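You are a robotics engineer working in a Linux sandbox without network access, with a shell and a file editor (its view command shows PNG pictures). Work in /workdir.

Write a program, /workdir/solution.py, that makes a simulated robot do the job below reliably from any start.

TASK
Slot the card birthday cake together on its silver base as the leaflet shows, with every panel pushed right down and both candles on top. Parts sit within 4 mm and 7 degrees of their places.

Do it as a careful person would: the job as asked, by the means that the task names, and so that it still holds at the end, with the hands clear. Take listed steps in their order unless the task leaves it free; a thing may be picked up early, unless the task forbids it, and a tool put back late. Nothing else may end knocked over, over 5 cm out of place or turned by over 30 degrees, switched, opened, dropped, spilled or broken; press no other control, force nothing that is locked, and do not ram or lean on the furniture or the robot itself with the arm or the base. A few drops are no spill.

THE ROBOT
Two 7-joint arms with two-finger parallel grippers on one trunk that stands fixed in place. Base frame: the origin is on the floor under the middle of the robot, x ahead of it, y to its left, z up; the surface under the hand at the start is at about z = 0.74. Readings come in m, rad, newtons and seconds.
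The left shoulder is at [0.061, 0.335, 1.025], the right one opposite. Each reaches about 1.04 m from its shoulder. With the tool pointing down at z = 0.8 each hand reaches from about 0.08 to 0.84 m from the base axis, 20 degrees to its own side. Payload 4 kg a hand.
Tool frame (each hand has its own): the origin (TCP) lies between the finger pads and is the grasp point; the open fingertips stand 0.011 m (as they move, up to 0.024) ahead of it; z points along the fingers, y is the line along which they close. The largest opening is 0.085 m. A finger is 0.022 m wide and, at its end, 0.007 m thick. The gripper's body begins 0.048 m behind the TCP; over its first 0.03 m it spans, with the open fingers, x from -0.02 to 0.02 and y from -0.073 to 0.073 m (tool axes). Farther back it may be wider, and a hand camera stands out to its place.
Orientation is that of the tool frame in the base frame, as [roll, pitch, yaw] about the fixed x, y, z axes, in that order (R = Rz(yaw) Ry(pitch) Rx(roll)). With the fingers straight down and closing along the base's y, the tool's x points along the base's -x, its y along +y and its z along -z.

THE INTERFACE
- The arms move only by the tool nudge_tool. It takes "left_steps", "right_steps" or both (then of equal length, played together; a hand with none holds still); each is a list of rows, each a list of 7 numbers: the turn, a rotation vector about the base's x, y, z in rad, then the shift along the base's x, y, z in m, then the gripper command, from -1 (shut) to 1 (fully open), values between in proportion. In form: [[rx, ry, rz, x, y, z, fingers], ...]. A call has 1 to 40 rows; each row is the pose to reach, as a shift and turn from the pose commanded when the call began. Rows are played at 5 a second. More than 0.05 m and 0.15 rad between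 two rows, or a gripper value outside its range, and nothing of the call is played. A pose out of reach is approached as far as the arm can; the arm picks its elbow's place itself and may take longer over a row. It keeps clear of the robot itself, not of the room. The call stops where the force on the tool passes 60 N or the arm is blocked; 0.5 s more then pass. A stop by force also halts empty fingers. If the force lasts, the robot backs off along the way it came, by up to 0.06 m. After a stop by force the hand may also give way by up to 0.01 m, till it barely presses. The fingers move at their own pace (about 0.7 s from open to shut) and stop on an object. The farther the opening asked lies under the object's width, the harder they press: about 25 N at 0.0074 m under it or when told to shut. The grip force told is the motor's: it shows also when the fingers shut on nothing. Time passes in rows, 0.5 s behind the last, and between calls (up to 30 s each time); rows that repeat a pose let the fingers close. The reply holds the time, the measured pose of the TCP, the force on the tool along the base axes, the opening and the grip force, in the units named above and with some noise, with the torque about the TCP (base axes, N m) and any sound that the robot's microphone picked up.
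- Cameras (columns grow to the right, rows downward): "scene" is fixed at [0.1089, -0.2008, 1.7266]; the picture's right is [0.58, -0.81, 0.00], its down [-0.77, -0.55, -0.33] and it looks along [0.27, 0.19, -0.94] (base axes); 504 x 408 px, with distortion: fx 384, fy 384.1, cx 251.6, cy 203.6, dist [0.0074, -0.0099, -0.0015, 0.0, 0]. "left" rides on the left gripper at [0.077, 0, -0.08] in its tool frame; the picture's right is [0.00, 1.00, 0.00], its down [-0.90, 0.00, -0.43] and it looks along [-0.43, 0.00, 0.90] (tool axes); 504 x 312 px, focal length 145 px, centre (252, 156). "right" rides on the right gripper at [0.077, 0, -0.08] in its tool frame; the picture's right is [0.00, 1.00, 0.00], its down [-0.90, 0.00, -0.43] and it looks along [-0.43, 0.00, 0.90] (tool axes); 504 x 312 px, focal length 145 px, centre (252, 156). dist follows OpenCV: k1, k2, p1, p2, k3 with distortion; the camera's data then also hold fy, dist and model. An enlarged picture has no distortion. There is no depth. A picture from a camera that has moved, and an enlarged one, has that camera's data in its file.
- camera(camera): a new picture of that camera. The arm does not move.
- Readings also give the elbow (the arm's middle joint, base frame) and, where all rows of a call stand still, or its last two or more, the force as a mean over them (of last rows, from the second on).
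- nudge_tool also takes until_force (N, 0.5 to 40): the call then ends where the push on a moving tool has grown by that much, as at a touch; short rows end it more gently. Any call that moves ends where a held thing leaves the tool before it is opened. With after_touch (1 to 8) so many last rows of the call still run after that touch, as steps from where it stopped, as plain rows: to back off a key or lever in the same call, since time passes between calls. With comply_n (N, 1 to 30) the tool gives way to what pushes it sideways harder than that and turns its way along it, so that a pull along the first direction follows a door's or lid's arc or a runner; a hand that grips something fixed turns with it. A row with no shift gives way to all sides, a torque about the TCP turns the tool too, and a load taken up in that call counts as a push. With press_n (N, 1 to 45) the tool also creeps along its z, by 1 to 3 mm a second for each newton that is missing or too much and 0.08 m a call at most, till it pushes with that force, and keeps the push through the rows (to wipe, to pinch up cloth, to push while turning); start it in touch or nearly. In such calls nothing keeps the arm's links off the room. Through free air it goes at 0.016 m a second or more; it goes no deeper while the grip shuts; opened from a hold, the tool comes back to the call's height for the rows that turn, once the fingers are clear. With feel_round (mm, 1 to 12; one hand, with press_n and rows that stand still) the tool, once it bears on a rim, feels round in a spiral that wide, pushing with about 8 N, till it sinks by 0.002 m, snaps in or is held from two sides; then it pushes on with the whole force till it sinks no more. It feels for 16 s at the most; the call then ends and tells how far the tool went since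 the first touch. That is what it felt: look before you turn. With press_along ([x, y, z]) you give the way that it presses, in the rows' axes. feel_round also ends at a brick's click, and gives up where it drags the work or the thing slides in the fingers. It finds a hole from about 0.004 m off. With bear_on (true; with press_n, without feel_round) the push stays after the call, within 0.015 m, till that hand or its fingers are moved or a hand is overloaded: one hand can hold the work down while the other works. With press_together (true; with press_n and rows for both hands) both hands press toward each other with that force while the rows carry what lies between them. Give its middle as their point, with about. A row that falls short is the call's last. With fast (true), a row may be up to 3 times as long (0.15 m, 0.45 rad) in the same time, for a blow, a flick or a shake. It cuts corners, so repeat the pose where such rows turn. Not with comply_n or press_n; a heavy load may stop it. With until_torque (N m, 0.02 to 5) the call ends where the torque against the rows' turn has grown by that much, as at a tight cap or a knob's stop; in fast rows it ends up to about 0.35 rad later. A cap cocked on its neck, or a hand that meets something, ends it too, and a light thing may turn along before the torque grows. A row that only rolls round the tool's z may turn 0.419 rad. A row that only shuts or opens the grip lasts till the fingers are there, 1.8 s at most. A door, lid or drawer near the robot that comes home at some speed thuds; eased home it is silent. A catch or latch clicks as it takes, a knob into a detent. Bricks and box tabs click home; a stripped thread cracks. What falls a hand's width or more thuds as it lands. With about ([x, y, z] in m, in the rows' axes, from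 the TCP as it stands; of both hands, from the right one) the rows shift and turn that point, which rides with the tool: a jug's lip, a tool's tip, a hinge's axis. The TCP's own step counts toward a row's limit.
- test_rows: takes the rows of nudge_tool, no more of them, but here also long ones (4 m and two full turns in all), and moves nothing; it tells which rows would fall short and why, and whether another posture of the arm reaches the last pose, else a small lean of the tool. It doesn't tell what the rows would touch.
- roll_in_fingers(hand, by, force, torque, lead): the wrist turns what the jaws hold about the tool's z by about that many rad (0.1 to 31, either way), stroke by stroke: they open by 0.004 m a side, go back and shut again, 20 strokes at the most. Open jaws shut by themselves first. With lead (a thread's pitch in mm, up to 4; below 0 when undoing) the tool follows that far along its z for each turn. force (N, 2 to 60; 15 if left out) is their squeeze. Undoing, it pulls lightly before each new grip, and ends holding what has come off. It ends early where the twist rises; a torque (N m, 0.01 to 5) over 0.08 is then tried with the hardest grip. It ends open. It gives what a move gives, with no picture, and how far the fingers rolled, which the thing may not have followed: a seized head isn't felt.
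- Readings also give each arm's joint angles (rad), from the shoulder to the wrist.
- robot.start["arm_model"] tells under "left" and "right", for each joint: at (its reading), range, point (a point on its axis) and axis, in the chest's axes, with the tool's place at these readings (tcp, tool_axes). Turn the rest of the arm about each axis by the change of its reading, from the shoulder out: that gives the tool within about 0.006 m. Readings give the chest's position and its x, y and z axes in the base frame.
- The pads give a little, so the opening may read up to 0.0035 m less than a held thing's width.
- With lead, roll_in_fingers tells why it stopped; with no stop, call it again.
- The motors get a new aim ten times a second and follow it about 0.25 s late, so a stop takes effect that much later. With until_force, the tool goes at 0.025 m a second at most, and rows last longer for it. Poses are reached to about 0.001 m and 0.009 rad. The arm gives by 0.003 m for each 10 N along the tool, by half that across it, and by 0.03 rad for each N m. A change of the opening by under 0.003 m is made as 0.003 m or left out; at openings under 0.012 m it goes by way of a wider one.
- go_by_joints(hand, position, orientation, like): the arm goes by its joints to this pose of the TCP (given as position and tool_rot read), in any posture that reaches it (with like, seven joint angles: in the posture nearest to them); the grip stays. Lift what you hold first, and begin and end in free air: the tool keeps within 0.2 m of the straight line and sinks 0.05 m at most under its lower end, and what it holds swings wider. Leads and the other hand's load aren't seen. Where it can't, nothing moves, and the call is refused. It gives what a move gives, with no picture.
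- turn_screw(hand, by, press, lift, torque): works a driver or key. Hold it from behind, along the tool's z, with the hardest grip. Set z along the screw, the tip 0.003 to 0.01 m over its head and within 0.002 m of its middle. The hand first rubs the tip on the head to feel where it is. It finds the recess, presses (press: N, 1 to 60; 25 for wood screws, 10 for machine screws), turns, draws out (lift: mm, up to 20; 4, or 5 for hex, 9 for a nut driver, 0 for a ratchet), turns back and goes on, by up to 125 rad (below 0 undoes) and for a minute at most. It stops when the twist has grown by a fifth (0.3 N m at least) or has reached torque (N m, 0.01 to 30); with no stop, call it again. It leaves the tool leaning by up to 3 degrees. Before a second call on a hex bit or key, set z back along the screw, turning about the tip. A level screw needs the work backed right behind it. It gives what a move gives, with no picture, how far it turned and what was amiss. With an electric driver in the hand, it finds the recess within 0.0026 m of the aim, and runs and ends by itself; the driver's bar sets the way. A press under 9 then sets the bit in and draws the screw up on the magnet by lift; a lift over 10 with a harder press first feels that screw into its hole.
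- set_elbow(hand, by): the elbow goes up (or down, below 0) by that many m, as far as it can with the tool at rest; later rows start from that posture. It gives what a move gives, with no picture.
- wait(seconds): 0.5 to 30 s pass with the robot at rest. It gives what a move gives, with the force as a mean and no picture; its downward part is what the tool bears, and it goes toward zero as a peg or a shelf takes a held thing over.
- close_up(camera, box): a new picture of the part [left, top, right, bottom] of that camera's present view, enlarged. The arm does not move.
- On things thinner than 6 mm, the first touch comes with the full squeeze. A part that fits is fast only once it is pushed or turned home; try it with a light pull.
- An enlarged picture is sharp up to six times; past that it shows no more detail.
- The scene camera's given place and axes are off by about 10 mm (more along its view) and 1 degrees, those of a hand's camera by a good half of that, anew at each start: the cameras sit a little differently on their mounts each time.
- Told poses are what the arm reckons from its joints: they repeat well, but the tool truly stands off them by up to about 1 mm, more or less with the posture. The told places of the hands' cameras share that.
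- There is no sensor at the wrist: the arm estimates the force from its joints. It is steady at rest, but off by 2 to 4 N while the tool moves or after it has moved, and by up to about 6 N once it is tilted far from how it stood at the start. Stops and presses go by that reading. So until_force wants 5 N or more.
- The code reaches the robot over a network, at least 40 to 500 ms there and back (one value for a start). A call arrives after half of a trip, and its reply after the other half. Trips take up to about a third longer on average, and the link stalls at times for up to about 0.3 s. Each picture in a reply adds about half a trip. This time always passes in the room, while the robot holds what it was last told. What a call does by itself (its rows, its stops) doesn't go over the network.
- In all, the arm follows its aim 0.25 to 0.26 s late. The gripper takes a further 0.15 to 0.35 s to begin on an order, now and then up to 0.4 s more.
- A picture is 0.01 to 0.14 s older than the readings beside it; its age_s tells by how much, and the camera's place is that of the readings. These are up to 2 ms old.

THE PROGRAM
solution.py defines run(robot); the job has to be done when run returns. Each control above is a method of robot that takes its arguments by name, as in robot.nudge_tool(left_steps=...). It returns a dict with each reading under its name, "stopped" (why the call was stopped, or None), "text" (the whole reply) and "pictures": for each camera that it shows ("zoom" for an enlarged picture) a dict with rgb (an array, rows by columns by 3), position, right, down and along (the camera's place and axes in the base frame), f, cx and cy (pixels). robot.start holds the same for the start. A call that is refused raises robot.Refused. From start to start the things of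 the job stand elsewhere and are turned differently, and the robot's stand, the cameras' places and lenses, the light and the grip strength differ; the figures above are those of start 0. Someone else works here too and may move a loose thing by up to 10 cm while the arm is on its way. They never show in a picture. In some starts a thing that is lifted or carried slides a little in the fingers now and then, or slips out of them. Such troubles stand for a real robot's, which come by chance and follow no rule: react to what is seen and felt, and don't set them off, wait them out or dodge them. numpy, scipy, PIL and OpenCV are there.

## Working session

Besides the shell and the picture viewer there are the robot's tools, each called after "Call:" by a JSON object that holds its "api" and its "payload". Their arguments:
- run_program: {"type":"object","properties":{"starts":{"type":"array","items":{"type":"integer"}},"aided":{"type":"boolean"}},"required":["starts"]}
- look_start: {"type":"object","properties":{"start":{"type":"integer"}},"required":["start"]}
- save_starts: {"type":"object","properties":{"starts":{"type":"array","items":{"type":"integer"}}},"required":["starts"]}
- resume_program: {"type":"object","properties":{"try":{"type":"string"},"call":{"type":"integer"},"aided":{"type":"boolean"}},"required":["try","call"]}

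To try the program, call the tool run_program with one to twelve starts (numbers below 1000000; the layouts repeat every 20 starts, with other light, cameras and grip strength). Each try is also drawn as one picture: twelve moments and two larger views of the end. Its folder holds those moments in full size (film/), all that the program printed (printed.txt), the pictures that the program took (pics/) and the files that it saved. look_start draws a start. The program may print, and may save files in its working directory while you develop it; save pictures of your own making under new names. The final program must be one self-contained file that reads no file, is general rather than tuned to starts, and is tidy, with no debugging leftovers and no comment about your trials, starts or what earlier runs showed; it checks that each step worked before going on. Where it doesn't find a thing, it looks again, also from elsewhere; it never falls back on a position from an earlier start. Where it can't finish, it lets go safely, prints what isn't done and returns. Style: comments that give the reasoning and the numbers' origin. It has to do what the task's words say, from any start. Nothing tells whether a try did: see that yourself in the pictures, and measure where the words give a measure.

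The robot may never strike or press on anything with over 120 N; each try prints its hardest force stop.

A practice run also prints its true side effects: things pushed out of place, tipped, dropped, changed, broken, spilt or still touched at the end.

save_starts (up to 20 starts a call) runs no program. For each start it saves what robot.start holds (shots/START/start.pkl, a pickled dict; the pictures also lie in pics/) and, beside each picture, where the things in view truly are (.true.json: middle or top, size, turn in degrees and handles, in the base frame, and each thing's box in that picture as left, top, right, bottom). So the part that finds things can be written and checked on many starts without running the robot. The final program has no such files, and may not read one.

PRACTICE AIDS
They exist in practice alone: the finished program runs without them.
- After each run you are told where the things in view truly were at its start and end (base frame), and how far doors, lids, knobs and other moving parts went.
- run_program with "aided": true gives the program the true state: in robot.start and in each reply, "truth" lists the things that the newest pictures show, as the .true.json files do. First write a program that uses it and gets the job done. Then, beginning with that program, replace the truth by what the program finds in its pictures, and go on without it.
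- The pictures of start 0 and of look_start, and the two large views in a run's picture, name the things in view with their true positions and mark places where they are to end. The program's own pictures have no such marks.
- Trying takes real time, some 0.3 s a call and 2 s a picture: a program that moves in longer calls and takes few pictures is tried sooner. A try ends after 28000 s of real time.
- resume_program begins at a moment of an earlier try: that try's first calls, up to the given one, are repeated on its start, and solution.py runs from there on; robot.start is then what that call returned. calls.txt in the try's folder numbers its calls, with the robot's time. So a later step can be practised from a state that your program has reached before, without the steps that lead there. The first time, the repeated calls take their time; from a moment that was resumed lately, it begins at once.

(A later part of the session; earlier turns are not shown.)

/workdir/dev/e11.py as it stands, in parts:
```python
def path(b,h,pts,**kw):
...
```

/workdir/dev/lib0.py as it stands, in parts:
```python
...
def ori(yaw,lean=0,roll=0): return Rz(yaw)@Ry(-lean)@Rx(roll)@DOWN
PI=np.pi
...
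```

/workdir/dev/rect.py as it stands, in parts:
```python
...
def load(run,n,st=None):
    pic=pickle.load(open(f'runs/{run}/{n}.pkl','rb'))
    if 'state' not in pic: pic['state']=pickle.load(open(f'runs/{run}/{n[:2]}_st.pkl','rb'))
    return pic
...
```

Call:
{"api": "run_program", "payload": {"starts": [5,7,11,12], "aided": true}}

```text
start 5: the program ran to its end; ended at 298 s after 161 calls; force stops 0; side effects: none; picture: runs/012_start5/film.png
truly, at the start (base frame, m): low pink card panel middle [0.278, 0.255, 0.771], turned -90.0 degrees; medium pink card panel middle [0.447, 0.255, 0.785], turned -90.0 degrees; tall pink card panel middle [0.503, 0.255, 0.798], turned -90.0 degrees; medium pink card panel middle [0.391, 0.255, 0.785], turned -90.0 degrees; low pink card panel middle [0.334, 0.255, 0.771], turned -90.0 degrees; low cream card panel middle [0.334, -0.325, 0.767], turned -90.0 degrees; medium cream card panel middle [0.39, -0.325, 0.781], turned -90.0 degrees; tall cream card panel middle [0.502, -0.325, 0.794], turned -90.0 degrees; medium cream card panel middle [0.446, -0.325, 0.781], turned -90.0 degrees; low cream card panel middle [0.278, -0.325, 0.767], turned -90.0 degrees; card candle middle [0.275, 0.005, 0.777], turned -90.0 degrees; card candle middle [0.275, -0.075, 0.777], turned -90.0 degrees; birthday cake leaflet middle [0.688, 0.094, 0.873], turned -94.0 degrees; slotted silver base middle [0.415, -0.035, 0.756], turned -90.0 degrees; blue project board middle [0.39, -0.035, 0.751], turned -90.0 degrees
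truly, at the end (base frame, m): low pink card panel middle [0.357, -0.035, 0.774], turned -90.0 degrees; medium pink card panel middle [0.445, -0.035, 0.788], turned -90.0 degrees; tall pink card panel middle [0.415, -0.035, 0.801], turned -90.0 degrees; medium pink card panel middle [0.385, -0.035, 0.788], turned -90.0 degrees; low pink card panel middle [0.473, -0.035, 0.774], turned -90.0 degrees; low cream card panel middle [0.415, 0.023, 0.779], turned 0.0 degrees; medium cream card panel middle [0.415, -0.065, 0.793], turned 0.0 degrees; tall cream card panel middle [0.415, -0.035, 0.806], turned 0.0 degrees; medium cream card panel middle [0.415, -0.005, 0.793], turned 0.0 degrees; low cream card panel middle [0.415, -0.093, 0.779], turned 0.0 degrees; card candle middle [0.415, -0.05, 0.862], turned 0.0 degrees; card candle middle [0.415, -0.02, 0.862], turned 0.0 degrees; slotted silver base middle [0.415, -0.035, 0.756], turned -90.0 degrees; blue project board middle [0.39, -0.035, 0.751], turned -90.0 degrees; birthday cake leaflet middle [0.688, 0.094, 0.873], turned -94.0 degrees
left 4.2 [0.415, 0.2552, 1.0499] [0.305, 0.138, 0.12, 1.698, -0.019, 1.306, 1.393] None
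right 8.1 [0.4149, -0.3255, 1.0496] [-0.049, 0.126, -0.07, 1.712, 0.014, 1.304, 1.545] None
01tp [0.503 0.255 0.798]
   seat 0.2 [-1.0, 1.8, 8.1]
   done 56.2 [('tall pink ca', (0.415, -0.035, 0.801), -90.0, 0)]
02mp [0.447 0.255 0.785]
   seat -0.6 [-2.5, 1.2, 5.9]
   done 77.6 [('medium pink ', (0.445, -0.035, 0.788), -90.0, 0)]
03mp [0.391 0.255 0.785]
   seat 0.1 [-0.4, 3.0, 9.0]
   done 99.3 [('medium pink ', (0.385, -0.035, 0.788), -90.0, 0)]
04lp [0.334 0.255 0.771]
   seat -0.2 [-1.5, 2.1, 9.1]
   done 121.0 [('low pink car', (0.473, -0.035, 0.774), -90.0, 0)]
05lp [0.278 0.255 0.771]
   lean 0 -0.04
   seat -0.1 [-0.2, 1.8, 6.8]
   done 142.3 [('low pink car', (0.357, -0.035, 0.774), -90.0, 0)]
06tc [ 0.502 -0.325  0.794]
   seat 0.0 [-1.3, -0.3, 8.7]
   done 175.2 [('tall cream c', (0.415, -0.035, 0.806), 0.0, 0)]
07mc [ 0.446 -0.325  0.781]
   seat 0.3 [-2.3, -1.3, 7.6]
   done 195.3 [('medium cream', (0.414, -0.005, 0.793), 0.0, 0)]
08mc [ 0.39  -0.325  0.781]
   seat -0.2 [-1.9, -1.7, 10.4]
   done 215.7 [('medium cream', (0.415, -0.065, 0.793), 0.0, 0)]
09lc [ 0.334 -0.325  0.767]
   seat -0.2 [-2.4, -1.6, 7.4]
   done 236.2 [('low cream ca', (0.415, 0.023, 0.779), 0.0, 0)]
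10lc [ 0.278 -0.325  0.767]
   lean -0.2900000000000001 0.04
   seat 7.1 [-0.8, -2.0, 24.7]
   done 257.7 [('low cream ca', (0.415, -0.093, 0.779), 0.0, 0)]
11cc [ 0.275 -0.075  0.777]
   seat -0.7 [0.5, -0.7, 6.4]
   done 277.0 [('card candle', (0.415, -0.02, 0.862), 0.0, 0)]
12cc [0.275 0.005 0.777]
   seat -0.7 [-1.0, -1.8, 5.1]
   done 296.1 [('card candle', (0.415, -0.05, 0.862), 0.0, 0)]
elbow right min y -0.512 left max y 0.3521 q4 2.47 2.452

start 7: the program ran to its end; ended at 278 s after 161 calls; force stops 0; side effects: none; picture: runs/012_start7/film.png
truly, at the start (base frame, m): low pink card panel middle [0.428, 0.305, 0.771], turned -90.0 degrees; medium pink card panel middle [0.597, 0.305, 0.785], turned -90.0 degrees; tall pink card panel middle [0.653, 0.305, 0.798], turned -90.0 degrees; medium pink card panel middle [0.541, 0.305, 0.785], turned -90.0 degrees; low pink card panel middle [0.484, 0.305, 0.771], turned -90.0 degrees; low cream card panel middle [0.484, -0.275, 0.767], turned -90.0 degrees; medium cream card panel middle [0.54, -0.275, 0.781], turned -90.0 degrees; tall cream card panel middle [0.652, -0.275, 0.794], turned -90.0 degrees; medium cream card panel middle [0.596, -0.275, 0.781], turned -90.0 degrees; low cream card panel middle [0.428, -0.275, 0.767], turned -90.0 degrees; card candle middle [0.425, 0.055, 0.777], turned -90.0 degrees; card candle middle [0.425, -0.025, 0.777], turned -90.0 degrees; slotted silver base middle [0.565, 0.015, 0.756], turned -90.0 degrees; blue project board middle [0.54, 0.015, 0.751], turned -90.0 degrees; birthday cake leaflet middle [0.851, -0.047, 0.873], turned -95.0 degrees
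truly, at the end (base frame, m): low pink card panel middle [0.507, 0.015, 0.774], turned -90.0 degrees; medium pink card panel middle [0.595, 0.015, 0.788], turned -90.0 degrees; tall pink card panel middle [0.565, 0.015, 0.801], turned -90.0 degrees; medium pink card panel middle [0.535, 0.015, 0.788], turned -90.0 degrees; low pink card panel middle [0.623, 0.015, 0.774], turned -90.0 degrees; low cream card panel middle [0.566, 0.073, 0.779], turned 0.0 degrees; medium cream card panel middle [0.565, -0.015, 0.793], turned 0.0 degrees; tall cream card panel middle [0.565, 0.015, 0.806], turned 0.0 degrees; medium cream card panel middle [0.565, 0.045, 0.793], turned 0.0 degrees; low cream card panel middle [0.565, -0.043, 0.779], turned 0.0 degrees; card candle middle [0.565, 0.0, 0.862], turned 0.0 degrees; card candle middle [0.566, 0.03, 0.862], turned 0.0 degrees; slotted silver base middle [0.565, 0.015, 0.756], turned -90.0 degrees; blue project board middle [0.54, 0.015, 0.751], turned -90.0 degrees; birthday cake leaflet middle [0.851, -0.047, 0.873], turned -95.0 degrees
left 3.9 [0.5647, 0.3047, 1.0499] [0.173, 0.478, 0.218, 1.222, -0.103, 1.452, 1.607] None
right 8.3 [0.5647, -0.2748, 1.0499] [0.309, 0.489, 0.353, 1.22, -0.168, 1.459, 1.6] None
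01tp [0.653 0.305 0.798]
   seat -0.4 [0.3, -1.6, 7.4]
   done 54.5 [('tall pink ca', (0.565, 0.016, 0.801), -90.0, 0)]
02mp [0.597 0.305 0.785]
   seat 0.0 [-1.2, -0.6, 6.4]
   done 74.2 [('medium pink ', (0.595, 0.015, 0.789), -90.0, 1)]
03mp [0.541 0.305 0.785]
   seat 2.5 [-0.5, -1.4, 9.8]
   done 94.2 [('medium pink ', (0.535, 0.015, 0.788), -90.0, 0)]
04lp [0.484 0.305 0.771]
   seat -0.1 [-0.5, -1.6, 5.6]
   done 114.2 [('low pink car', (0.623, 0.015, 0.774), -90.0, 0)]
05lp [0.428 0.305 0.771]
   seat 0.5 [0.3, -0.1, 8.1]
   done 134.5 [('low pink car', (0.508, 0.015, 0.774), -90.0, 0)]
06tc [ 0.652 -0.275  0.794]
   seat -0.3 [2.0, -0.9, 5.9]
   done 164.8 [('tall cream c', (0.565, 0.015, 0.806), 0.0, 0)]
07mc [ 0.596 -0.275  0.781]
   seat -0.2 [-1.8, -2.6, 7.7]
   done 183.9 [('medium cream', (0.566, 0.044, 0.793), 0.0, 0)]
08mc [ 0.54  -0.275  0.781]
   seat -0.6 [0.3, 0.0, 5.7]
   done 202.9 [('medium cream', (0.565, -0.015, 0.793), 0.0, 0)]
09lc [ 0.484 -0.275  0.767]
   seat -0.4 [0.2, -1.2, 5.2]
   done 221.7 [('low cream ca', (0.566, 0.073, 0.779), 0.0, 0)]
10lc [ 0.428 -0.275  0.767]
   seat -0.3 [0.9, -1.3, 7.2]
   done 240.5 [('low cream ca', (0.565, -0.043, 0.779), 0.0, 0)]
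11cc [ 0.425 -0.025  0.777]
   seat -1.0 [1.9, -1.5, 3.5]
   done 258.2 [('card candle', (0.565, 0.03, 0.862), 0.0, 0)]
12cc [0.425 0.055 0.777]
   seat -0.3 [2.3, -0.7, 6.8]
   done 275.9 [('card candle', (0.565, 0.0, 0.862), 0.0, 0)]
elbow right min y -0.4888 left max y 0.5259 q4 2.068 2.072

start 11: the program ran to its end; ended at 257 s after 122 calls; force stops 0; side effects: none; picture: runs/012_start11/film.png
truly, at the start (base frame, m): low pink card panel middle [0.328, 0.205, 0.771], turned -90.0 degrees; medium pink card panel middle [0.497, 0.205, 0.785], turned -90.0 degrees; tall pink card panel middle [0.553, 0.205, 0.798], turned -90.0 degrees; medium pink card panel middle [0.441, 0.205, 0.785], turned -90.0 degrees; low pink card panel middle [0.384, 0.205, 0.771], turned -90.0 degrees; low cream card panel middle [0.384, -0.375, 0.767], turned -90.0 degrees; medium cream card panel middle [0.44, -0.375, 0.781], turned -90.0 degrees; tall cream card panel middle [0.552, -0.375, 0.794], turned -90.0 degrees; medium cream card panel middle [0.496, -0.375, 0.781], turned -90.0 degrees; low cream card panel middle [0.328, -0.375, 0.767], turned -90.0 degrees; card candle middle [0.325, -0.045, 0.777], turned -90.0 degrees; card candle middle [0.325, -0.125, 0.777], turned -90.0 degrees; slotted silver base middle [0.465, -0.085, 0.756], turned -90.0 degrees; blue project board middle [0.44, -0.085, 0.751], turned -90.0 degrees; birthday cake leaflet middle [0.765, -0.023, 0.873], turned -76.0 degrees
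truly, at the end (base frame, m): low pink card panel middle [0.406, -0.085, 0.774], turned -91.0 degrees; medium pink card panel middle [0.494, -0.085, 0.788], turned -91.0 degrees; tall pink card panel middle [0.464, -0.085, 0.801], turned -91.0 degrees; medium pink card panel middle [0.434, -0.085, 0.788], turned -91.0 degrees; low pink card panel middle [0.521, -0.085, 0.775], turned -91.0 degrees; low cream card panel middle [0.384, -0.375, 0.767], turned -90.0 degrees; medium cream card panel middle [0.463, -0.115, 0.793], turned 0.0 degrees; tall cream card panel middle [0.463, -0.085, 0.806], turned 0.0 degrees; medium cream card panel middle [0.464, -0.055, 0.793], turned 0.0 degrees; low cream card panel middle [0.328, -0.375, 0.767], turned -90.0 degrees; card candle middle [0.325, -0.125, 0.777], turned -90.0 degrees; slotted silver base middle [0.464, -0.085, 0.756], turned -90.0 degrees; blue project board middle [0.44, -0.085, 0.751], turned -90.0 degrees; birthday cake leaflet middle [0.765, -0.023, 0.873], turned -76.0 degrees
left 4.4 [0.465, 0.2053, 1.0499] [0.436, 0.281, 0.19, 1.515, -0.054, 1.353, 1.33] None
right 17.7 [0.4651, -0.3751, 1.0505] [-0.145, 0.248, -0.038, 1.557, 0.009, 1.34, 1.677] None
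01tp [0.553 0.205 0.798]
   SLID hover 65.3 [ 0.   0.  -6.4] -90.0 0 0.0023
   seat 0.1 [0.3, 3.2, 8.4]
   done 71.9 [('tall pink ca', (0.465, -0.085, 0.801), -90.0, 0)]
02mp [0.497 0.205 0.785]
   seat -0.7 [-1.5, 1.0, 5.2]
   done 94.9 [('medium pink ', (0.495, -0.085, 0.788), -90.0, 0)]
03mp [0.441 0.205 0.785]
   seat -0.2 [-0.9, 1.1, 7.3]
   done 119.0 [('medium pink ', (0.435, -0.085, 0.788), -90.0, 0)]
04lp [0.384 0.205 0.771]
   seat 0.5 [-0.1, 1.9, 7.1]
   done 142.3 [('low pink car', (0.523, -0.085, 0.774), -90.0, 0)]
05lp [0.328 0.205 0.771]
   seat 0.1 [-0.2, 2.2, 8.6]
   done 165.9 [('low pink car', (0.407, -0.085, 0.774), -90.0, 0)]
06tc [ 0.552 -0.375  0.794]
   SLID insp 189.8 [ 0.6 -0.3 -3.4] 0.0 2 0.0023
   SLID hover 191.7 [ 0.1 -0.4 -0.3] 0.0 2 0.0023
   seat -0.4 [1.2, -0.5, 7.3]
   done 199.6 [('tall cream c', (0.464, -0.085, 0.806), 0.0, 0)]
07mc [ 0.496 -0.375  0.781]
   seat -0.2 [-1.2, -0.7, 9.8]
   done 221.8 [('medium cream', (0.465, -0.055, 0.793), 0.0, 0)]
08mc [ 0.44  -0.375  0.781]
   SLID lift 231.4 [ 0.1 -0.6 -4.7] -90.0 4 0.0023
   SLID insp 234.8 [ 1.3 -0.4 -4. ] 0.0 4 0.0023
   SLID hover 236.9 [-0.4  0.   0.2] 0.0 4 0.0023
   seat -0.6 [2.6, 0.8, 9.3]
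   done 244.2 [('low pink car', (0.521, -0.085, 0.775), -91.0, 1), ('medium cream', (0.463, -0.115, 0.793), 0.0, 0), ('tall cream c', (0.463, -0.085, 0.806), 0.0, 0)]
09lc [ 0.384 -0.375  0.767]
STOP stopped in row 4 (right hand): the held thing left the tool; the commanded pose is now the measured one []
TEXT 253.9 ['stopped in row 4 (right hand): the held thing left the tool; the commanded pose is now the measured one']
   SLID lift 253.9 [   0.    0. -115.] -90.0 0 0.0
LOST
elbow right min y -0.4691 left max y 0.402 q4 2.302 2.208

start 12: the program ran to its end; ended at 277 s after 155 calls; force stops 0; side effects: cake candle1 is still touched; picture: runs/012_start12/film.png
truly, at the start (base frame, m): low pink card panel middle [0.378, 0.405, 0.771], turned -90.0 degrees; medium pink card panel middle [0.547, 0.405, 0.785], turned -90.0 degrees; tall pink card panel middle [0.603, 0.405, 0.798], turned -90.0 degrees; medium pink card panel middle [0.491, 0.405, 0.785], turned -90.0 degrees; low pink card panel middle [0.434, 0.405, 0.771], turned -90.0 degrees; low cream card panel middle [0.434, -0.175, 0.767], turned -90.0 degrees; medium cream card panel middle [0.49, -0.175, 0.781], turned -90.0 degrees; tall cream card panel middle [0.602, -0.175, 0.794], turned -90.0 degrees; medium cream card panel middle [0.546, -0.175, 0.781], turned -90.0 degrees; low cream card panel middle [0.378, -0.175, 0.767], turned -90.0 degrees; card candle middle [0.375, 0.155, 0.777], turned -90.0 degrees; card candle middle [0.375, 0.075, 0.777], turned -90.0 degrees; slotted silver base middle [0.515, 0.115, 0.756], turned -90.0 degrees; blue project board middle [0.49, 0.115, 0.751], turned -90.0 degrees; birthday cake leaflet middle [0.806, 0.153, 0.873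], turned -85.0 degrees
truly, at the end (base frame, m): low pink card panel middle [0.458, 0.114, 0.774], turned -90.0 degrees; medium pink card panel middle [0.546, 0.114, 0.788], turned -89.0 degrees; tall pink card panel middle [0.517, 0.115, 0.801], turned -89.0 degrees; medium pink card panel middle [0.486, 0.114, 0.788], turned -89.0 degrees; low pink card panel middle [0.574, 0.115, 0.774], turned -90.0 degrees; low cream card panel middle [0.516, 0.172, 0.779], turned 0.0 degrees; medium cream card panel middle [0.517, 0.085, 0.793], turned 0.0 degrees; tall cream card panel middle [0.516, 0.114, 0.806], turned 0.0 degrees; medium cream card panel middle [0.516, 0.144, 0.793], turned 0.0 degrees; low cream card panel middle [0.517, 0.057, 0.779], turned 0.0 degrees; card candle middle [0.375, 0.155, 0.777], turned -90.0 degrees; card candle middle [0.517, 0.13, 0.869], turned 0.0 degrees; slotted silver base middle [0.516, 0.115, 0.756], turned -90.0 degrees; blue project board middle [0.49, 0.115, 0.751], turned -90.0 degrees; birthday cake leaflet middle [0.806, 0.153, 0.873], turned -85.0 degrees
or arm so far: 65 N']
   done 210.6 [('medium cream', (0.516, 0.085, 0.793), 0.0, 0)]
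09lc [ 0.434 -0.175  0.767]
TEXT 214.4 ['hardest press of base, trunk or arm so far: 65 N']
TEXT 217.7 ['hardest press of base, trunk or arm so far: 65 N']
TEXT 219.2 ['hardest press of base, trunk or arm so far: 65 N']
   SLID lift 219.2 [ 0.3  0.1 -1.1] -90.0 2 0.0024
TEXT 222.5 ['hardest press of base, trunk or arm so far: 65 N']
   SLID insp 222.5 [ 0.5 -0.7 -1.5] 0.0 2 0.0024
TEXT 224.7 ['hardest press of base, trunk or arm so far: 65 N']
   SLID hover 224.7 [ 0.4 -0.7 -1.3] 0.0 2 0.0024
TEXT 226.4 ['hardest press of base, trunk or arm so far: 65 N']
TEXT 228.0 ['hardest press of base, trunk or arm so far: 65 N']
   tries 2
TEXT 230.0 ['hardest press of base, trunk or arm so far: 65 N']
   seat 1.1 [1.1, -0.9, 7.2]
TEXT 231.8 ['hardest press of base, trunk or arm so far: 65 N']
   done 231.8 [('low cream ca', (0.516, 0.172, 0.779), 0.0, 0)]
10lc [ 0.378 -0.175  0.767]
TEXT 235.7 ['hardest press of base, trunk or arm so far: 65 N']
TEXT 239.0 ['hardest press of base, trunk or arm so far: 65 N']
TEXT 240.3 ['hardest press of base, trunk or arm so far: 65 N']
TEXT 243.3 ['hardest press of base, trunk or arm so far: 65 N']
TEXT 244.8 ['hardest press of base, trunk or arm so far: 65 N']
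TEXT 246.6 ['hardest press of base, trunk or arm so far: 65 N']
TEXT 248.5 ['hardest press of base, trunk or arm so far: 65 N']
   seat 0.5 [0.5, -2.2, 6.6]
TEXT 250.5 ['hardest press of base, trunk or arm so far: 65 N']
   done 250.5 [('low cream ca', (0.517, 0.057, 0.779), 0.0, 0)]
11cc [0.375 0.075 0.777]
TEXT 254.1 ['hardest press of base, trunk or arm so far: 65 N']
TEXT 257.4 ['hardest press of base, trunk or arm so far: 65 N']
TEXT 259.6 ['hardest press of base, trunk or arm so far: 65 N']
TEXT 263.3 ['hardest press of base, trunk or arm so far: 65 N']
TEXT 264.4 ['hardest press of base, trunk or arm so far: 65 N']
TEXT 266.1 ['hardest press of base, trunk or arm so far: 65 N']
TEXT 267.7 ['hardest press of base, trunk or arm so far: 65 N']
TEXT 269.3 ['hardest press of base, trunk or arm so far: 65 N']
TEXT 270.9 ['hardest press of base, trunk or arm so far: 65 N']
TEXT 272.4 ['hardest press of base, trunk or arm so far: 65 N']
TEXT 274.0 ['hardest press of base, trunk or arm so far: 65 N']
TEXT 275.6 ['hardest press of base, trunk or arm so far: 65 N']
TEXT 277.2 ['hardest press of base, trunk or arm so far: 65 N']
NOT IN
elbow right min y -0.4361 left max y 0.5201 q4 2.208 2.142
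```

```bash
cd /workdir; grep -v "TEXT [0-9.]* \['hardest" runs/012_start12/printed.txt | cut -c1-300; python - <<'EOF'
import pickle,numpy as np
for s in (12,7):
    L=pickle.load(open(f'/workdir/runs/012_start{s}/elbows.pkl','rb'))
    pl=pr=None
    for t,le,re,lq,rq in L:
        if (t<80 or 130<t<200):
            if pl is None or np.abs(np.array(le)-pl).max()>0.02: print(s,t,'L',le,lq); pl=le
            if pr is None or np.abs(np.array(re)-pr).max()>0.02: print(s,t,'                                   R',re,rq); pr=re
EOF
```

```text
left 13.5 [0.5151, 0.4052, 1.0498] [-0.141, 0.372, 0.037, 1.382, -0.014, 1.391, 1.744] None
right 17.5 [0.5151, -0.1751, 1.0503] [0.482, 0.419, 0.25, 1.318, -0.105, 1.421, 1.337] None
01tp [0.603 0.405 0.798]
   seat 0.0 [2.1, 2.8, 11.6]
   done 61.8 [('tall pink ca', (0.515, 0.116, 0.801), -90.0, 0)]
02mp [0.547 0.405 0.785]
   seat -0.5 [0.6, 0.7, 9.1]
   done 81.3 [('medium pink ', (0.545, 0.115, 0.789), -90.0, 0)]
03mp [0.49  0.405 0.785]
   seat -0.1 [-0.4, 0.0, 11.7]
   done 101.1 [('medium pink ', (0.485, 0.116, 0.788), -90.0, 0)]
04lp [0.434 0.405 0.771]
   seat -0.1 [0.2, 1.1, 10.0]
   done 121.0 [('low pink car', (0.573, 0.116, 0.774), -90.0, 0)]
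05lp [0.378 0.405 0.771]
   seat -0.4 [-1.2, 1.0, 9.7]
   done 141.1 [('low pink car', (0.457, 0.116, 0.774), -90.0, 0)]
06tc [ 0.602 -0.175  0.794]
STOP stopped in row 5 (right hand): the arm was blocked (upper arm on something outside); the commanded pose is now the measured one []
TEXT 157.2 ['the right upper arm leant on something, up to 67 N', 'hardest press of base, trunk or arm so far: 65 N', 'stopped in row 5 (right hand): the arm was blocked (upper arm on something outside); the commanded pose is now the measured one']
   seat -0.2 [1.2, 0.8, 7.3]
   done 173.2 [('tall cream c', (0.516, 0.115, 0.806), 0.0, 0)]
07mc [ 0.546 -0.175  0.781]
   seat 2.6 [1.8, -0.7, 11.1]
   done 191.9 [('medium cream', (0.516, 0.145, 0.793), 0.0, 0)]
08mc [ 0.49  -0.175  0.781]
   seat -0.2 [1.7, -1.8, 7.9]
   done 210.6 [('medium cream', (0.516, 0.085, 0.793), 0.0, 0)]
09lc [ 0.434 -0.175  0.767]
   SLID lift 219.2 [ 0.3  0.1 -1.1] -90.0 2 0.0024
   SLID insp 222.5 [ 0.5 -0.7 -1.5] 0.0 2 0.0024
   SLID hover 224.7 [ 0.4 -0.7 -1.3] 0.0 2 0.0024
   tries 2
   seat 1.1 [1.1, -0.9, 7.2]
   done 231.8 [('low cream ca', (0.516, 0.172, 0.779), 0.0, 0)]
10lc [ 0.378 -0.175  0.767]
   seat 0.5 [0.5, -2.2, 6.6]
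   done 250.5 [('low cream ca', (0.517, 0.057, 0.779), 0.0, 0)]
11cc [0.375 0.075 0.777]
NOT IN
elbow right min y -0.4361 left max y 0.5201 q4 2.208 2.142
12 20.1 L [0.2921, 0.2368, 1.363] [0.403, 0.637, -0.056, 1.56, 0.038, 0.949, 1.101]
12 20.1                                    R [0.216, -0.255, 1.408] [0.48, 0.419, 0.248, 1.318, -0.105, 1.419, 1.339]
12 22.1 L [0.228, 0.0499, 1.2898] [1.059, 0.874, 1.134, 1.592, -0.829, 1.225, 0.234]
12 24.4 L [0.2271, -0.0021, 1.2221] [1.136, 1.066, 1.447, 1.595, -1.066, 1.45, -1.176]
12 25.6 L [0.215, 0.018, 1.261] [1.143, 0.96, 1.524, 1.48, -0.96, 1.583, -1.243]
12 27.5 L [0.359, 0.267, 1.314] [0.237, 0.798, 1.176, 1.56, -1.108, 1.911, -0.539]
12 30.4 L [0.2201, 0.337, 1.414] [-0.005, 0.387, 0.232, 1.461, -0.087, 1.306, 0.246]
12 32.2 L [0.2171, 0.4899, 1.3809] [-0.757, 0.572, -1.009, 1.436, 0.489, 1.396, 1.309]
12 34.8                                    R [0.2862, -0.0781, 1.2749] [0.855, 0.93, 0.206, 0.96, -0.173, 1.264, 0.894]
12 37.0                                    R [0.2199, 0.0101, 1.2152] [1.154, 1.089, 1.072, 0.986, -0.899, 1.471, -0.325]
12 39.5                                    R [0.2111, 0.031, 1.1809] [1.201, 1.176, 1.311, 0.99, -1.1, 1.58, -1.833]
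12 41.4                                    R [0.2231, 0.0091, 1.2141] [1.15, 1.089, 1.332, 0.831, -1.058, 1.73, -1.908]
12 43.3                                    R [0.2549, -0.1949, 1.372] [0.639, 0.586, 0.874, 1.702, -1.148, 1.435, -0.976]
12 45.2 L [0.228, 0.5201, 1.3609] [-0.819, 0.658, -0.935, 1.756, 0.606, 1.049, 1.234]
12 48.3 L [0.3342, 0.506, 1.292] [-0.55, 0.894, -0.812, 1.372, 0.665, 1.161, 1.232]
12 49.8 L [0.3041, 0.4891, 1.3291] [-0.552, 0.775, -0.878, 1.194, 0.578, 1.421, 1.314]
12 52.7 L [0.3609, 0.386, 1.314] [-0.154, 0.827, -1.227, 1.377, 0.773, 1.461, 2.101]
12 56.8 L [0.35, 0.3411, 1.3299] [-0.012, 0.771, -0.789, 1.538, 0.592, 1.087, 0.651]
12 64.6 L [0.1991, 0.5089, 1.3792] [-0.876, 0.581, -0.892, 1.967, 0.592, 0.88, 1.239]
12 68.0 L [0.3071, 0.508, 1.3151] [-0.602, 0.82, -0.764, 1.62, 0.656, 0.981, 1.187]
12 69.3 L [0.263, 0.494, 1.355] [-0.651, 0.681, -0.874, 1.466, 0.534, 1.25, 1.286]
12 72.3 L [0.379, 0.3802, 1.2951] [-0.127, 0.887, -1.171, 1.318, 0.801, 1.433, 2.149]
12 76.2 L [0.3729, 0.3341, 1.306] [0.009, 0.85, -0.749, 1.459, 0.618, 1.079, 0.688]
12 131.9 L [0.3478, 0.393, 1.326] [-0.185, 0.789, -1.197, 1.66, 0.771, 1.243, 1.963]
12 135.8 L [0.342, 0.325, 1.338] [0.044, 0.744, -0.703, 1.785, 0.62, 0.846, 0.534]
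12 144.0 L [0.2298, 0.4399, 1.394] [-0.536, 0.513, -0.881, 1.457, 0.398, 1.358, 1.206]
12 146.7                                    R [0.2331, -0.29, 1.4061] [0.26, 0.438, -0.11, 1.384, 0.052, 1.323, -0.363]
12 149.2                                    R [0.333, -0.4319, 1.329] [-0.321, 0.778, -1.337, 1.361, 0.75, 1.559, 0.632]
12 154.9 L [0.339, 0.2889, 1.3372] [0.178, 0.723, 1.016, 1.562, -1.037, 1.805, -0.597]
12 160.5                                    R [0.407, -0.421, 1.2449] [-0.232, 1.033, -1.059, 1.328, 0.894, 1.283, 0.724]
12 162.6                                    R [0.3781, -0.4099, 1.2889] [-0.22, 0.908, -1.133, 1.152, 0.792, 1.517, 0.817]
12 165.6                                    R [0.3959, -0.1639, 1.2169] [0.485, 1.112, -1.229, 0.654, 1.03, 1.74, 2.033]
12 171.2                                    R [0.4231, -0.1819, 1.177] [0.412, 1.215, -1.206, 0.874, 1.066, 1.534, 1.929]
12 176.8                                    R [0.3049, -0.4222, 1.3542] [-0.326, 0.686, -1.021, 1.948, 0.737, 0.934, 0.506]
12 179.9                                    R [0.381, -0.412, 1.2841] [-0.227, 0.92, -0.915, 1.576, 0.805, 1.061, 0.661]
12 181.4                                    R [0.339, -0.4131, 1.3293] [-0.26, 0.777, -1.019, 1.428, 0.665, 1.306, 0.77]
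12 184.5                                    R [0.3849, -0.1299, 1.203] [0.574, 1.147, -1.101, 0.557, 0.96, 1.7, 2.07]
12 190.0                                    R [0.4141, -0.148, 1.1612] [0.499, 1.253, -1.122, 0.757, 1.021, 1.51, 1.969]
12 195.7                                    R [0.3981, -0.4071, 1.263] [-0.201, 0.983, -0.958, 1.29, 0.798, 1.264, 0.803]
12 199.0                                    R [0.362, -0.4211, 1.303] [-0.267, 0.86, -0.969, 1.768, 0.845, 0.993, 0.525]
7 10.9 L [0.3131, 0.1509, 1.309] [0.634, 0.826, 0.162, 1.178, -0.134, 1.148, 1.107]
7 10.9                                    R [0.2519, -0.2749, 1.3949] [0.307, 0.489, 0.353, 1.22, -0.168, 1.459, 1.6]
7 13.0 L [0.2509, 0.0018, 1.2068] [1.068, 1.108, 1.293, 1.206, -1.042, 1.501, 0.054]
7 15.6 L [0.252, -0.0169, 1.1651] [1.096, 1.215, 1.501, 1.204, -1.21, 1.63, -1.466]
7 16.8 L [0.2559, 0.0042, 1.2059] [1.061, 1.11, 1.543, 1.073, -1.148, 1.761, -1.527]
7 18.7 L [0.3491, 0.208, 1.3049] [0.428, 0.827, 1.169, 1.496, -1.258, 1.845, -0.775]
7 21.6 L [0.2581, 0.3021, 1.395] [0.168, 0.492, 0.197, 1.295, -0.091, 1.365, 0.026]
7 23.4 L [0.2931, 0.461, 1.3497] [-0.478, 0.702, -1.054, 1.269, 0.6, 1.494, 1.068]
7 26.0                                    R [0.3051, -0.1191, 1.2938] [0.726, 0.873, 0.284, 1.098, -0.234, 1.203, 1.119]
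7 28.3                                    R [0.2538, -0.0111, 1.219] [1.051, 1.077, 1.161, 1.117, -0.948, 1.461, -0.072]
7 30.8                                    R [0.25, 0.0122, 1.1801] [1.091, 1.18, 1.393, 1.124, -1.145, 1.587, -1.571]
7 32.1                                    R [0.254, -0.0089, 1.2161] [1.056, 1.084, 1.433, 0.988, -1.091, 1.724, -1.635]
7 34.0                                    R [0.337, -0.195, 1.3109] [0.482, 0.808, 1.141, 1.506, -1.262, 1.796, -0.824]
7 35.9 L [0.298, 0.4909, 1.3319] [-0.565, 0.764, -0.997, 1.62, 0.695, 1.15, 0.965]
7 39.3 L [0.391, 0.4549, 1.252] [-0.339, 1.011, -0.894, 1.169, 0.761, 1.29, 1.061]
7 41.4 L [0.3699, 0.4401, 1.2881] [-0.316, 0.908, -0.949, 0.972, 0.693, 1.541, 1.148]
7 45.2 L [0.4061, 0.2851, 1.26] [0.155, 0.991, -1.19, 0.963, 0.89, 1.628, 2.112]
7 57.3 L [0.2732, 0.499, 1.3458] [-0.639, 0.716, -1.016, 1.845, 0.724, 1.004, 0.883]
7 60.6 L [0.367, 0.4752, 1.273] [-0.419, 0.953, -0.906, 1.447, 0.789, 1.131, 0.948]
7 62.1 L [0.3329, 0.466, 1.3149] [-0.435, 0.822, -0.997, 1.292, 0.679, 1.374, 1.04]
7 65.0 L [0.4211, 0.275, 1.2341] [0.176, 1.065, -1.185, 0.876, 0.946, 1.63, 2.173]
7 77.2 L [0.389, 0.4679, 1.2478] [-0.375, 1.023, -0.939, 1.124, 0.785, 1.337, 1.103]
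7 130.9 L [0.42, 0.293, 1.2398] [0.126, 1.047, -1.004, 1.422, 0.915, 1.176, 0.319]
7 137.4 L [0.336, 0.4391, 1.323] [-0.346, 0.796, -1.218, 1.227, 0.735, 1.573, 0.836]
7 140.2                                    R [0.258, -0.2959, 1.3939] [0.197, 0.496, 0.154, 1.285, -0.073, 1.368, -0.044]
7 142.0                                    R [0.3058, -0.451, 1.344] [-0.428, 0.723, -1.094, 1.257, 0.632, 1.517, 0.993]
7 147.7 L [0.323, 0.262, 1.3461] [0.279, 0.691, 0.812, 1.482, -1.075, 1.628, -0.871]
7 149.5                                    R [0.3141, -0.4839, 1.3231] [-0.515, 0.796, -1.026, 1.632, 0.737, 1.147, 0.873]
7 152.7                                    R [0.3971, -0.4529, 1.244] [-0.328, 1.033, -0.929, 1.18, 0.801, 1.286, 1.018]
7 154.1                                    R [0.374, -0.4371, 1.284] [-0.302, 0.92, -0.983, 0.995, 0.724, 1.532, 1.101]
7 157.1                                    R [0.4121, -0.25, 1.2419] [0.248, 1.044, -1.169, 0.826, 0.927, 1.658, 2.147]
7 162.8                                    R [0.4361, -0.2648, 1.2009] [0.195, 1.152, -1.136, 1.012, 0.983, 1.456, 2.059]
7 168.4                                    R [0.2902, -0.4779, 1.345] [-0.543, 0.719, -0.979, 1.854, 0.723, 0.974, 0.812]
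7 171.8                                    R [0.3739, -0.4629, 1.2712] [-0.379, 0.956, -0.878, 1.45, 0.782, 1.108, 0.925]
7 173.2                                    R [0.337, -0.456, 1.3149] [-0.398, 0.822, -0.967, 1.304, 0.667, 1.349, 1.019]
7 176.3                                    R [0.4138, -0.2211, 1.2251] [0.323, 1.089, -1.121, 0.777, 0.932, 1.63, 2.135]
7 181.9                                    R [0.4381, -0.2339, 1.1841] [0.271, 1.197, -1.091, 0.948, 0.984, 1.431, 2.054]
7 187.7                                    R [0.3969, -0.4489, 1.248] [-0.318, 1.025, -0.906, 1.133, 0.77, 1.312, 1.061]
7 190.8                                    R [0.3461, -0.4772, 1.296] [-0.449, 0.881, -0.918, 1.667, 0.805, 1.018, 0.826]
7 192.3                                    R [0.301, -0.4731, 1.339] [-0.506, 0.742, -1.056, 1.518, 0.66, 1.274, 0.939]
7 195.3                                    R [0.421, -0.286, 1.2361] [0.147, 1.059, -1.211, 0.967, 0.951, 1.597, 2.117]
```

View /workdir/runs/012_start11/film.png

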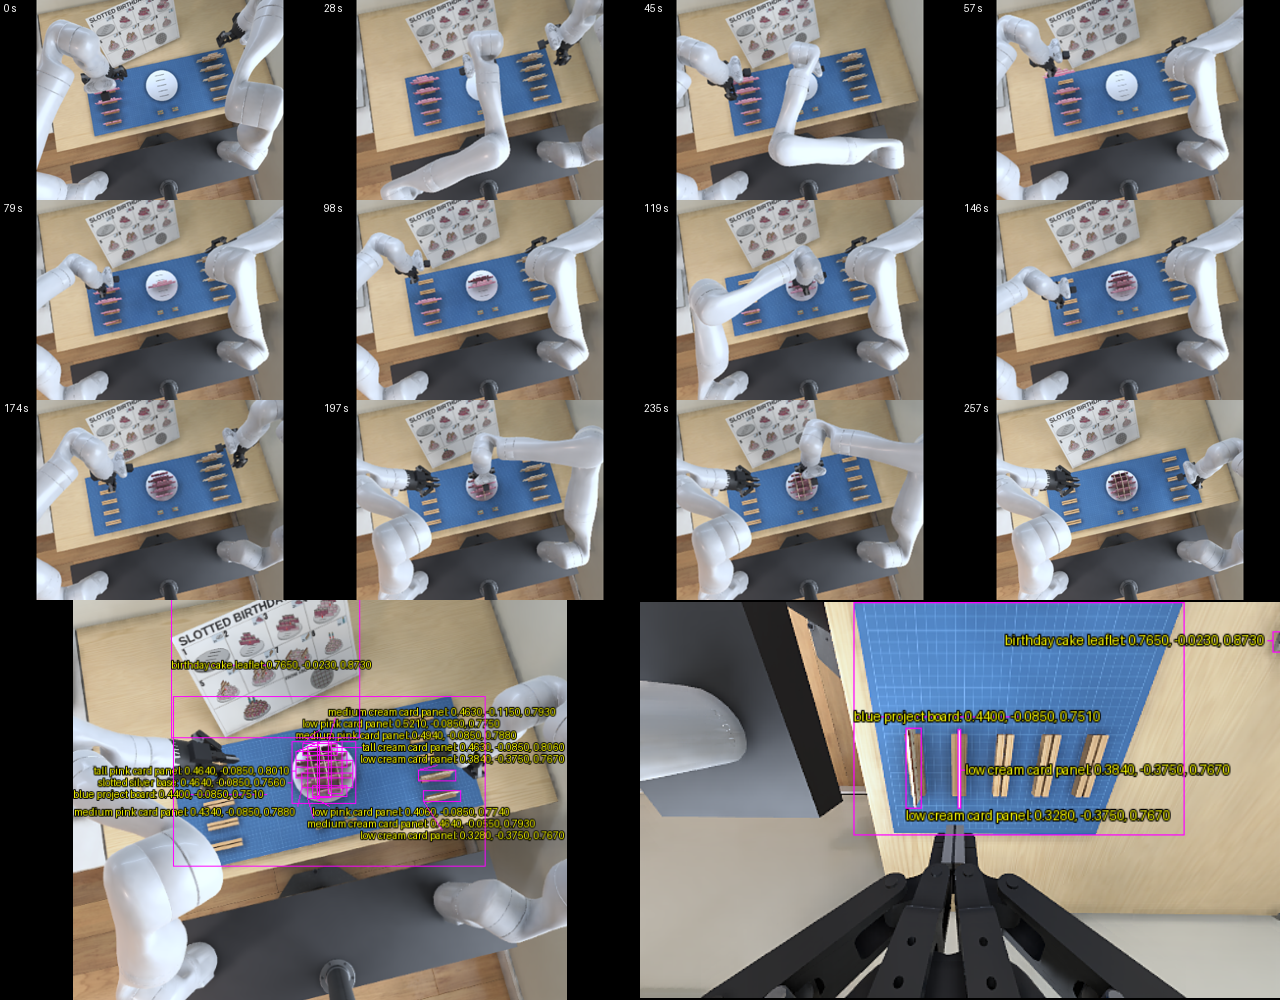

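```bash
cd /workdir; cat > dev/kin.py <<'EOF'
import sys; sys.path.insert(0,'dev')
from lib0 import *
from scipy.optimize import least_squares
am=pickle.load(open('shots/5/start.pkl','rb'))['arm_model']
CH=np.array([0,0,1.0249])
def fk(h,q,all=False):
    m=am[h]; R=np.eye(3); t=np.zeros(3); pts=[]
    for i in range(7):
        a=np.array(m['axis'][i]); a=a/np.linalg.norm(a); p=np.array(m['point'][i])
        pts.append(R@p+t+CH)
        Q=Rot.from_rotvec(a*(q[i]-m['at'][i])).as_matrix()
        t=t+R@(p-Q@p); R=R@Q
    out=R@m['tcp']+t+CH, R@np.array(m['tool_axes']).T
    return (*out,pts) if all else out
def ik(h,p,R,q0,cost):
    def f(q):
        a,A=fk(h,q); return np.r_[(a-p)*1e3,Rot.from_matrix(A@R.T).as_rotvec()*300,cost(q)]
    return least_squares(f,q0).x
if __name__=='__main__':
    for P,lean in (([0.278,-0.34,0.797],0),([0.278,-0.37,0.797],0.29),([0.328,-0.33,0.797],0),([0.334,-0.33,0.797],0),([0.275,-0.075,0.802],0)):
        for sw in (-1.2,-0.6,0,0.6,1.2):
            R=ori(-1.5*PI,lean)
            q=ik('right',np.array(P),R,[sw*0.8,0.5,sw,2.3,-sw*.7,0.7,-1.2],lambda q:[q[2]-sw])
            print(P,lean,sw,q.round(2),fk('right',q,1)[2][3].round(3))
EOF
python dev/kin.py; python -c "
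import cv2,numpy as np
sc=[cv2.imread(f'shots/{k}/pics/000_scene.png') for k in (17,16,10,18)] 
cv2.imwrite('view/a.png',np.vstack([np.hstack(sc[:2]),np.hstack(sc[2:])]))"
```

```text
[0.278, -0.34, 0.797] 0 -1.2 [-0.86  0.76 -1.2   2.54  1.26  0.74 -2.94] [ 0.238 -0.552  1.335]
[0.278, -0.34, 0.797] 0 -0.6 [-0.51  0.46 -0.6   2.55  0.91  0.32 -2.49] [ 0.218 -0.426  1.403]
[0.278, -0.34, 0.797] 0 0 [-0.05  0.38  0.    2.56  0.    0.19 -1.52] [ 0.217 -0.344  1.415]
[0.278, -0.34, 0.797] 0 0.6 [ 0.41  0.42  0.6   2.58 -0.86  0.31 -0.59] [ 0.224 -0.266  1.407]
[0.278, -0.34, 0.797] 0 1.2 [ 0.78  0.63  1.2   2.59 -1.16  0.64 -0.16] [ 0.246 -0.159  1.362]
[0.278, -0.37, 0.797] 0.29 -1.2 [-1.33  0.87 -1.2   2.44  0.98  0.63 -2.21] [ 0.127 -0.642  1.3  ]
[0.278, -0.37, 0.797] 0.29 -0.6 [-0.99  0.55 -0.6   2.45  0.12  0.35 -1.24] [ 0.174 -0.516  1.385]
[0.278, -0.37, 0.797] 0.29 0 [-0.54  0.46  0.    2.47 -0.62  0.43 -0.43] [ 0.219 -0.431  1.401]
[0.278, -0.37, 0.797] 0.29 0.6 [-0.09  0.51  0.6   2.49 -0.95  0.64 -0.03] [ 0.268 -0.355  1.39 ]
[0.278, -0.37, 0.797] 0.29 1.2 [ 0.28  0.75  1.2   2.5  -1.1   1.03  0.26] [ 0.343 -0.259  1.328]
[0.328, -0.33, 0.797] 0 -1.2 [-0.81  0.82 -1.2   2.39  1.19  0.83 -2.86] [ 0.264 -0.557  1.315]
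[0.328, -0.33, 0.797] 0 -0.6 [-0.46  0.52 -0.6   2.4   0.77  0.41 -2.37] [ 0.24  -0.427  1.392]
[0.328, -0.33, 0.797] 0 0 [-0.01  0.43  0.    2.41  0.    0.3  -1.57] [ 0.236 -0.336  1.407]
[0.328, -0.33, 0.797] 0 0.6 [ 0.45  0.48  0.6   2.43 -0.72  0.4  -0.8 ] [ 0.239 -0.25   1.397]
[0.328, -0.33, 0.797] 0 1.2 [ 0.82  0.71  1.2   2.44 -1.1   0.75 -0.33] [ 0.256 -0.133  1.341]
[0.334, -0.33, 0.797] 0 -1.2 [-0.8   0.83 -1.2   2.37  1.19  0.84 -2.84] [ 0.266 -0.558  1.312]
[0.334, -0.33, 0.797] 0 -0.6 [-0.46  0.52 -0.6   2.38  0.75  0.43 -2.35] [ 0.243 -0.428  1.391]
[0.334, -0.33, 0.797] 0 0 [-0.01  0.44  0.    2.39  0.    0.31 -1.57] [ 0.238 -0.336  1.406]
[0.334, -0.33, 0.797] 0 0.6 [ 0.45  0.48  0.6   2.41 -0.71  0.41 -0.81] [ 0.241 -0.249  1.396]
[0.334, -0.33, 0.797] 0 1.2 [ 0.82  0.72  1.2   2.42 -1.09  0.76 -0.35] [ 0.259 -0.131  1.338]
[0.275, -0.075, 0.802] 0 -1.2 [ 0.1   0.9  -1.2   2.18  1.12  0.94 -3.57] [ 0.384 -0.308  1.292]
[0.275, -0.075, 0.802] 0 -0.6 [ 0.43  0.58 -0.6   2.19  0.64  0.55 -3.08] [ 0.271 -0.242  1.378]
[0.275, -0.075, 0.802] 0 0 [ 0.87  0.49  0.    2.21  0.    0.44 -2.44] [ 0.193 -0.182  1.396]
[0.275, -0.075, 0.802] 0 0.6 [ 1.31  0.54  0.6   2.22 -0.61  0.54 -1.82] [ 0.123 -0.119  1.383]
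[0.275, -0.075, 0.802] 0 1.2 [ 1.67  0.79  1.2   2.23 -1.04  0.88 -1.35] [ 0.041 -0.026  1.315]
```

View /workdir/view/a.png

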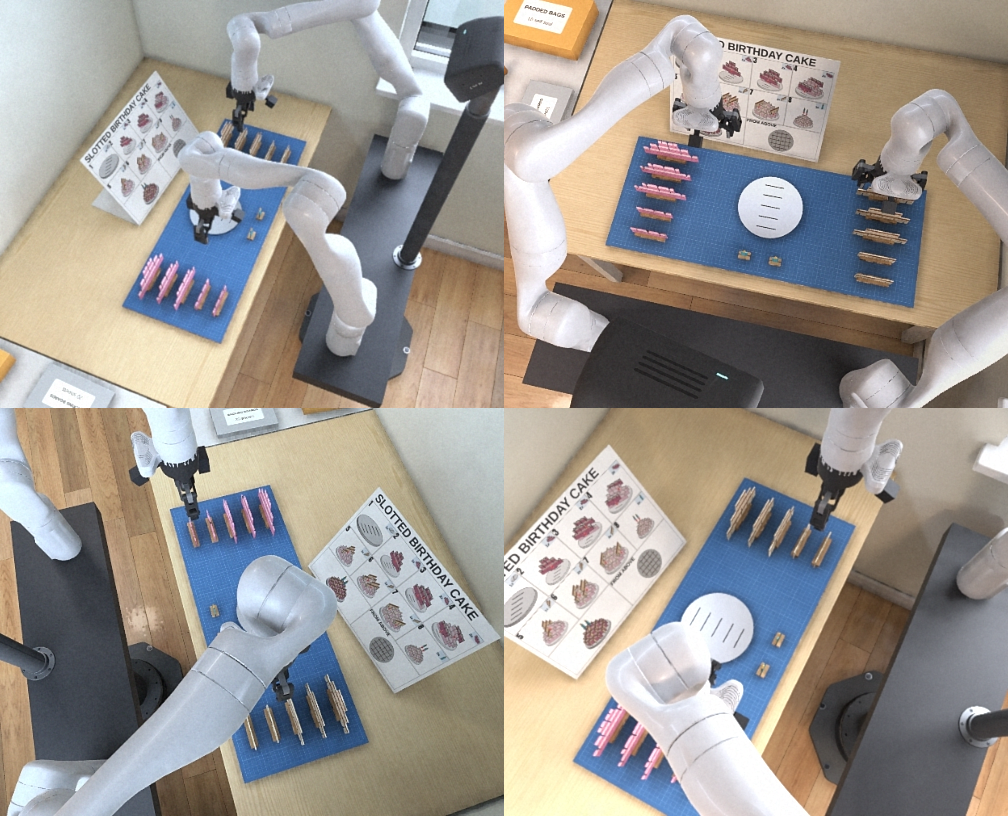

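```bash
cd /workdir; cat > dev/sheet.py <<'EOF'
import cv2,numpy as np
def sheet(ims,out,W=1500,labels=None):
    rows=[];row=[];w=0
    for i,im in enumerate(ims):
        im=im.copy()
        if labels: cv2.putText(im,labels[i],(3,14),0,0.5,(0,255,255),1)
        if w+im.shape[1]>W and row: rows.append(row);row=[];w=0
        row.append(im);w+=im.shape[1]
    rows.append(row); R=[]
    for row in rows:
        h=max(i.shape[0] for i in row); r=np.hstack([np.pad(i,((0,h-i.shape[0]),(0,0),(0,0))) for i in row]); R.append(np.pad(r,((0,0),(0,max(0,W-r.shape[1])),(0,0)))[:,:W])
    cv2.imwrite(out,np.vstack(R))
EOF
python - <<'EOF'
import sys; sys.path.insert(0,'/workdir/dev')
from sheet import *
import pickle
ims=[];lab=[]
for s,names in ((7,['cal_left0','cal_left3','01tp_pre','03mp_pre','05lp_pre','01tp_obs','05lp_hov']),(11,['06tc_pre','09lc_pre','08mc_obs','08mc_hov']),(5,['11cc_pre','12cc_obs','12cc_hov','10lc_obs','final'])):
    for n in names:
        im=cv2.imread(f'/workdir/runs/012_start{s}/{n}.png'); p=pickle.load(open(f'/workdir/runs/012_start{s}/{n}.pkl','rb')); print(s,n,im.shape,p['f'],p['cx'],p['cy'],p['along'])
        ims.append(im);lab.append(f'{s} {n}')
sheet(ims,'/workdir/view/a.png',1600,lab)
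EOF
```

```text
7 cal_left0 (312, 504, 3) 342.8 253.3 206.5 [-9.000e-04  4.287e-01 -9.035e-01]
7 cal_left3 (312, 504, 3) 808.0 255.9 363.0 [ 0.0045 -0.9112 -0.412 ]
7 01tp_pre (312, 504, 3) 221.7 386.4 204.7 [-0.0021  0.4337 -0.9011]
7 03mp_pre (312, 504, 3) 241.3 83.6 201.2 [ 0.0021  0.4299 -0.9029]
7 05lp_pre (312, 504, 3) 331.2 -49.9 189.4 [ 0.0011  0.4292 -0.9033]
7 01tp_obs (312, 504, 3) 821.8 254.0 14.2 [-0.0014  0.9106 -0.4134]
7 05lp_hov (312, 504, 3) 279.5 387.6 180.6 [ 0.0013  0.4315 -0.9021]
11 06tc_pre (312, 504, 3) 220.9 119.0 203.5 [-0.0039 -0.4295 -0.9031]
11 09lc_pre (312, 504, 3) 331.7 555.3 190.9 [ 0.     -0.4291 -0.9032]
11 08mc_obs (312, 504, 3) 1050.1 249.1 6.8 [-0.0041 -0.9098 -0.4152]
11 08mc_hov (312, 504, 3) 375.6 191.7 249.4 [ 4.293e-01 -3.000e-04 -9.032e-01]
5 11cc_pre (312, 504, 3) 980.8 403.3 305.9 [ 0.0051 -0.4311 -0.9024]
5 12cc_obs (312, 504, 3) 1358.9 253.9 -4.7 [ 0.0024 -0.9093 -0.4161]
5 12cc_hov (312, 504, 3) 385.6 220.5 224.0 [ 0.4311 -0.0018 -0.9023]
5 10lc_obs (312, 504, 3) 1574.0 253.6 -41.6 [ 0.0026 -0.9094 -0.4159]
5 final (312, 504, 3) 631.9 252.2 215.4 [ 0.0018 -0.9094 -0.4159]
```

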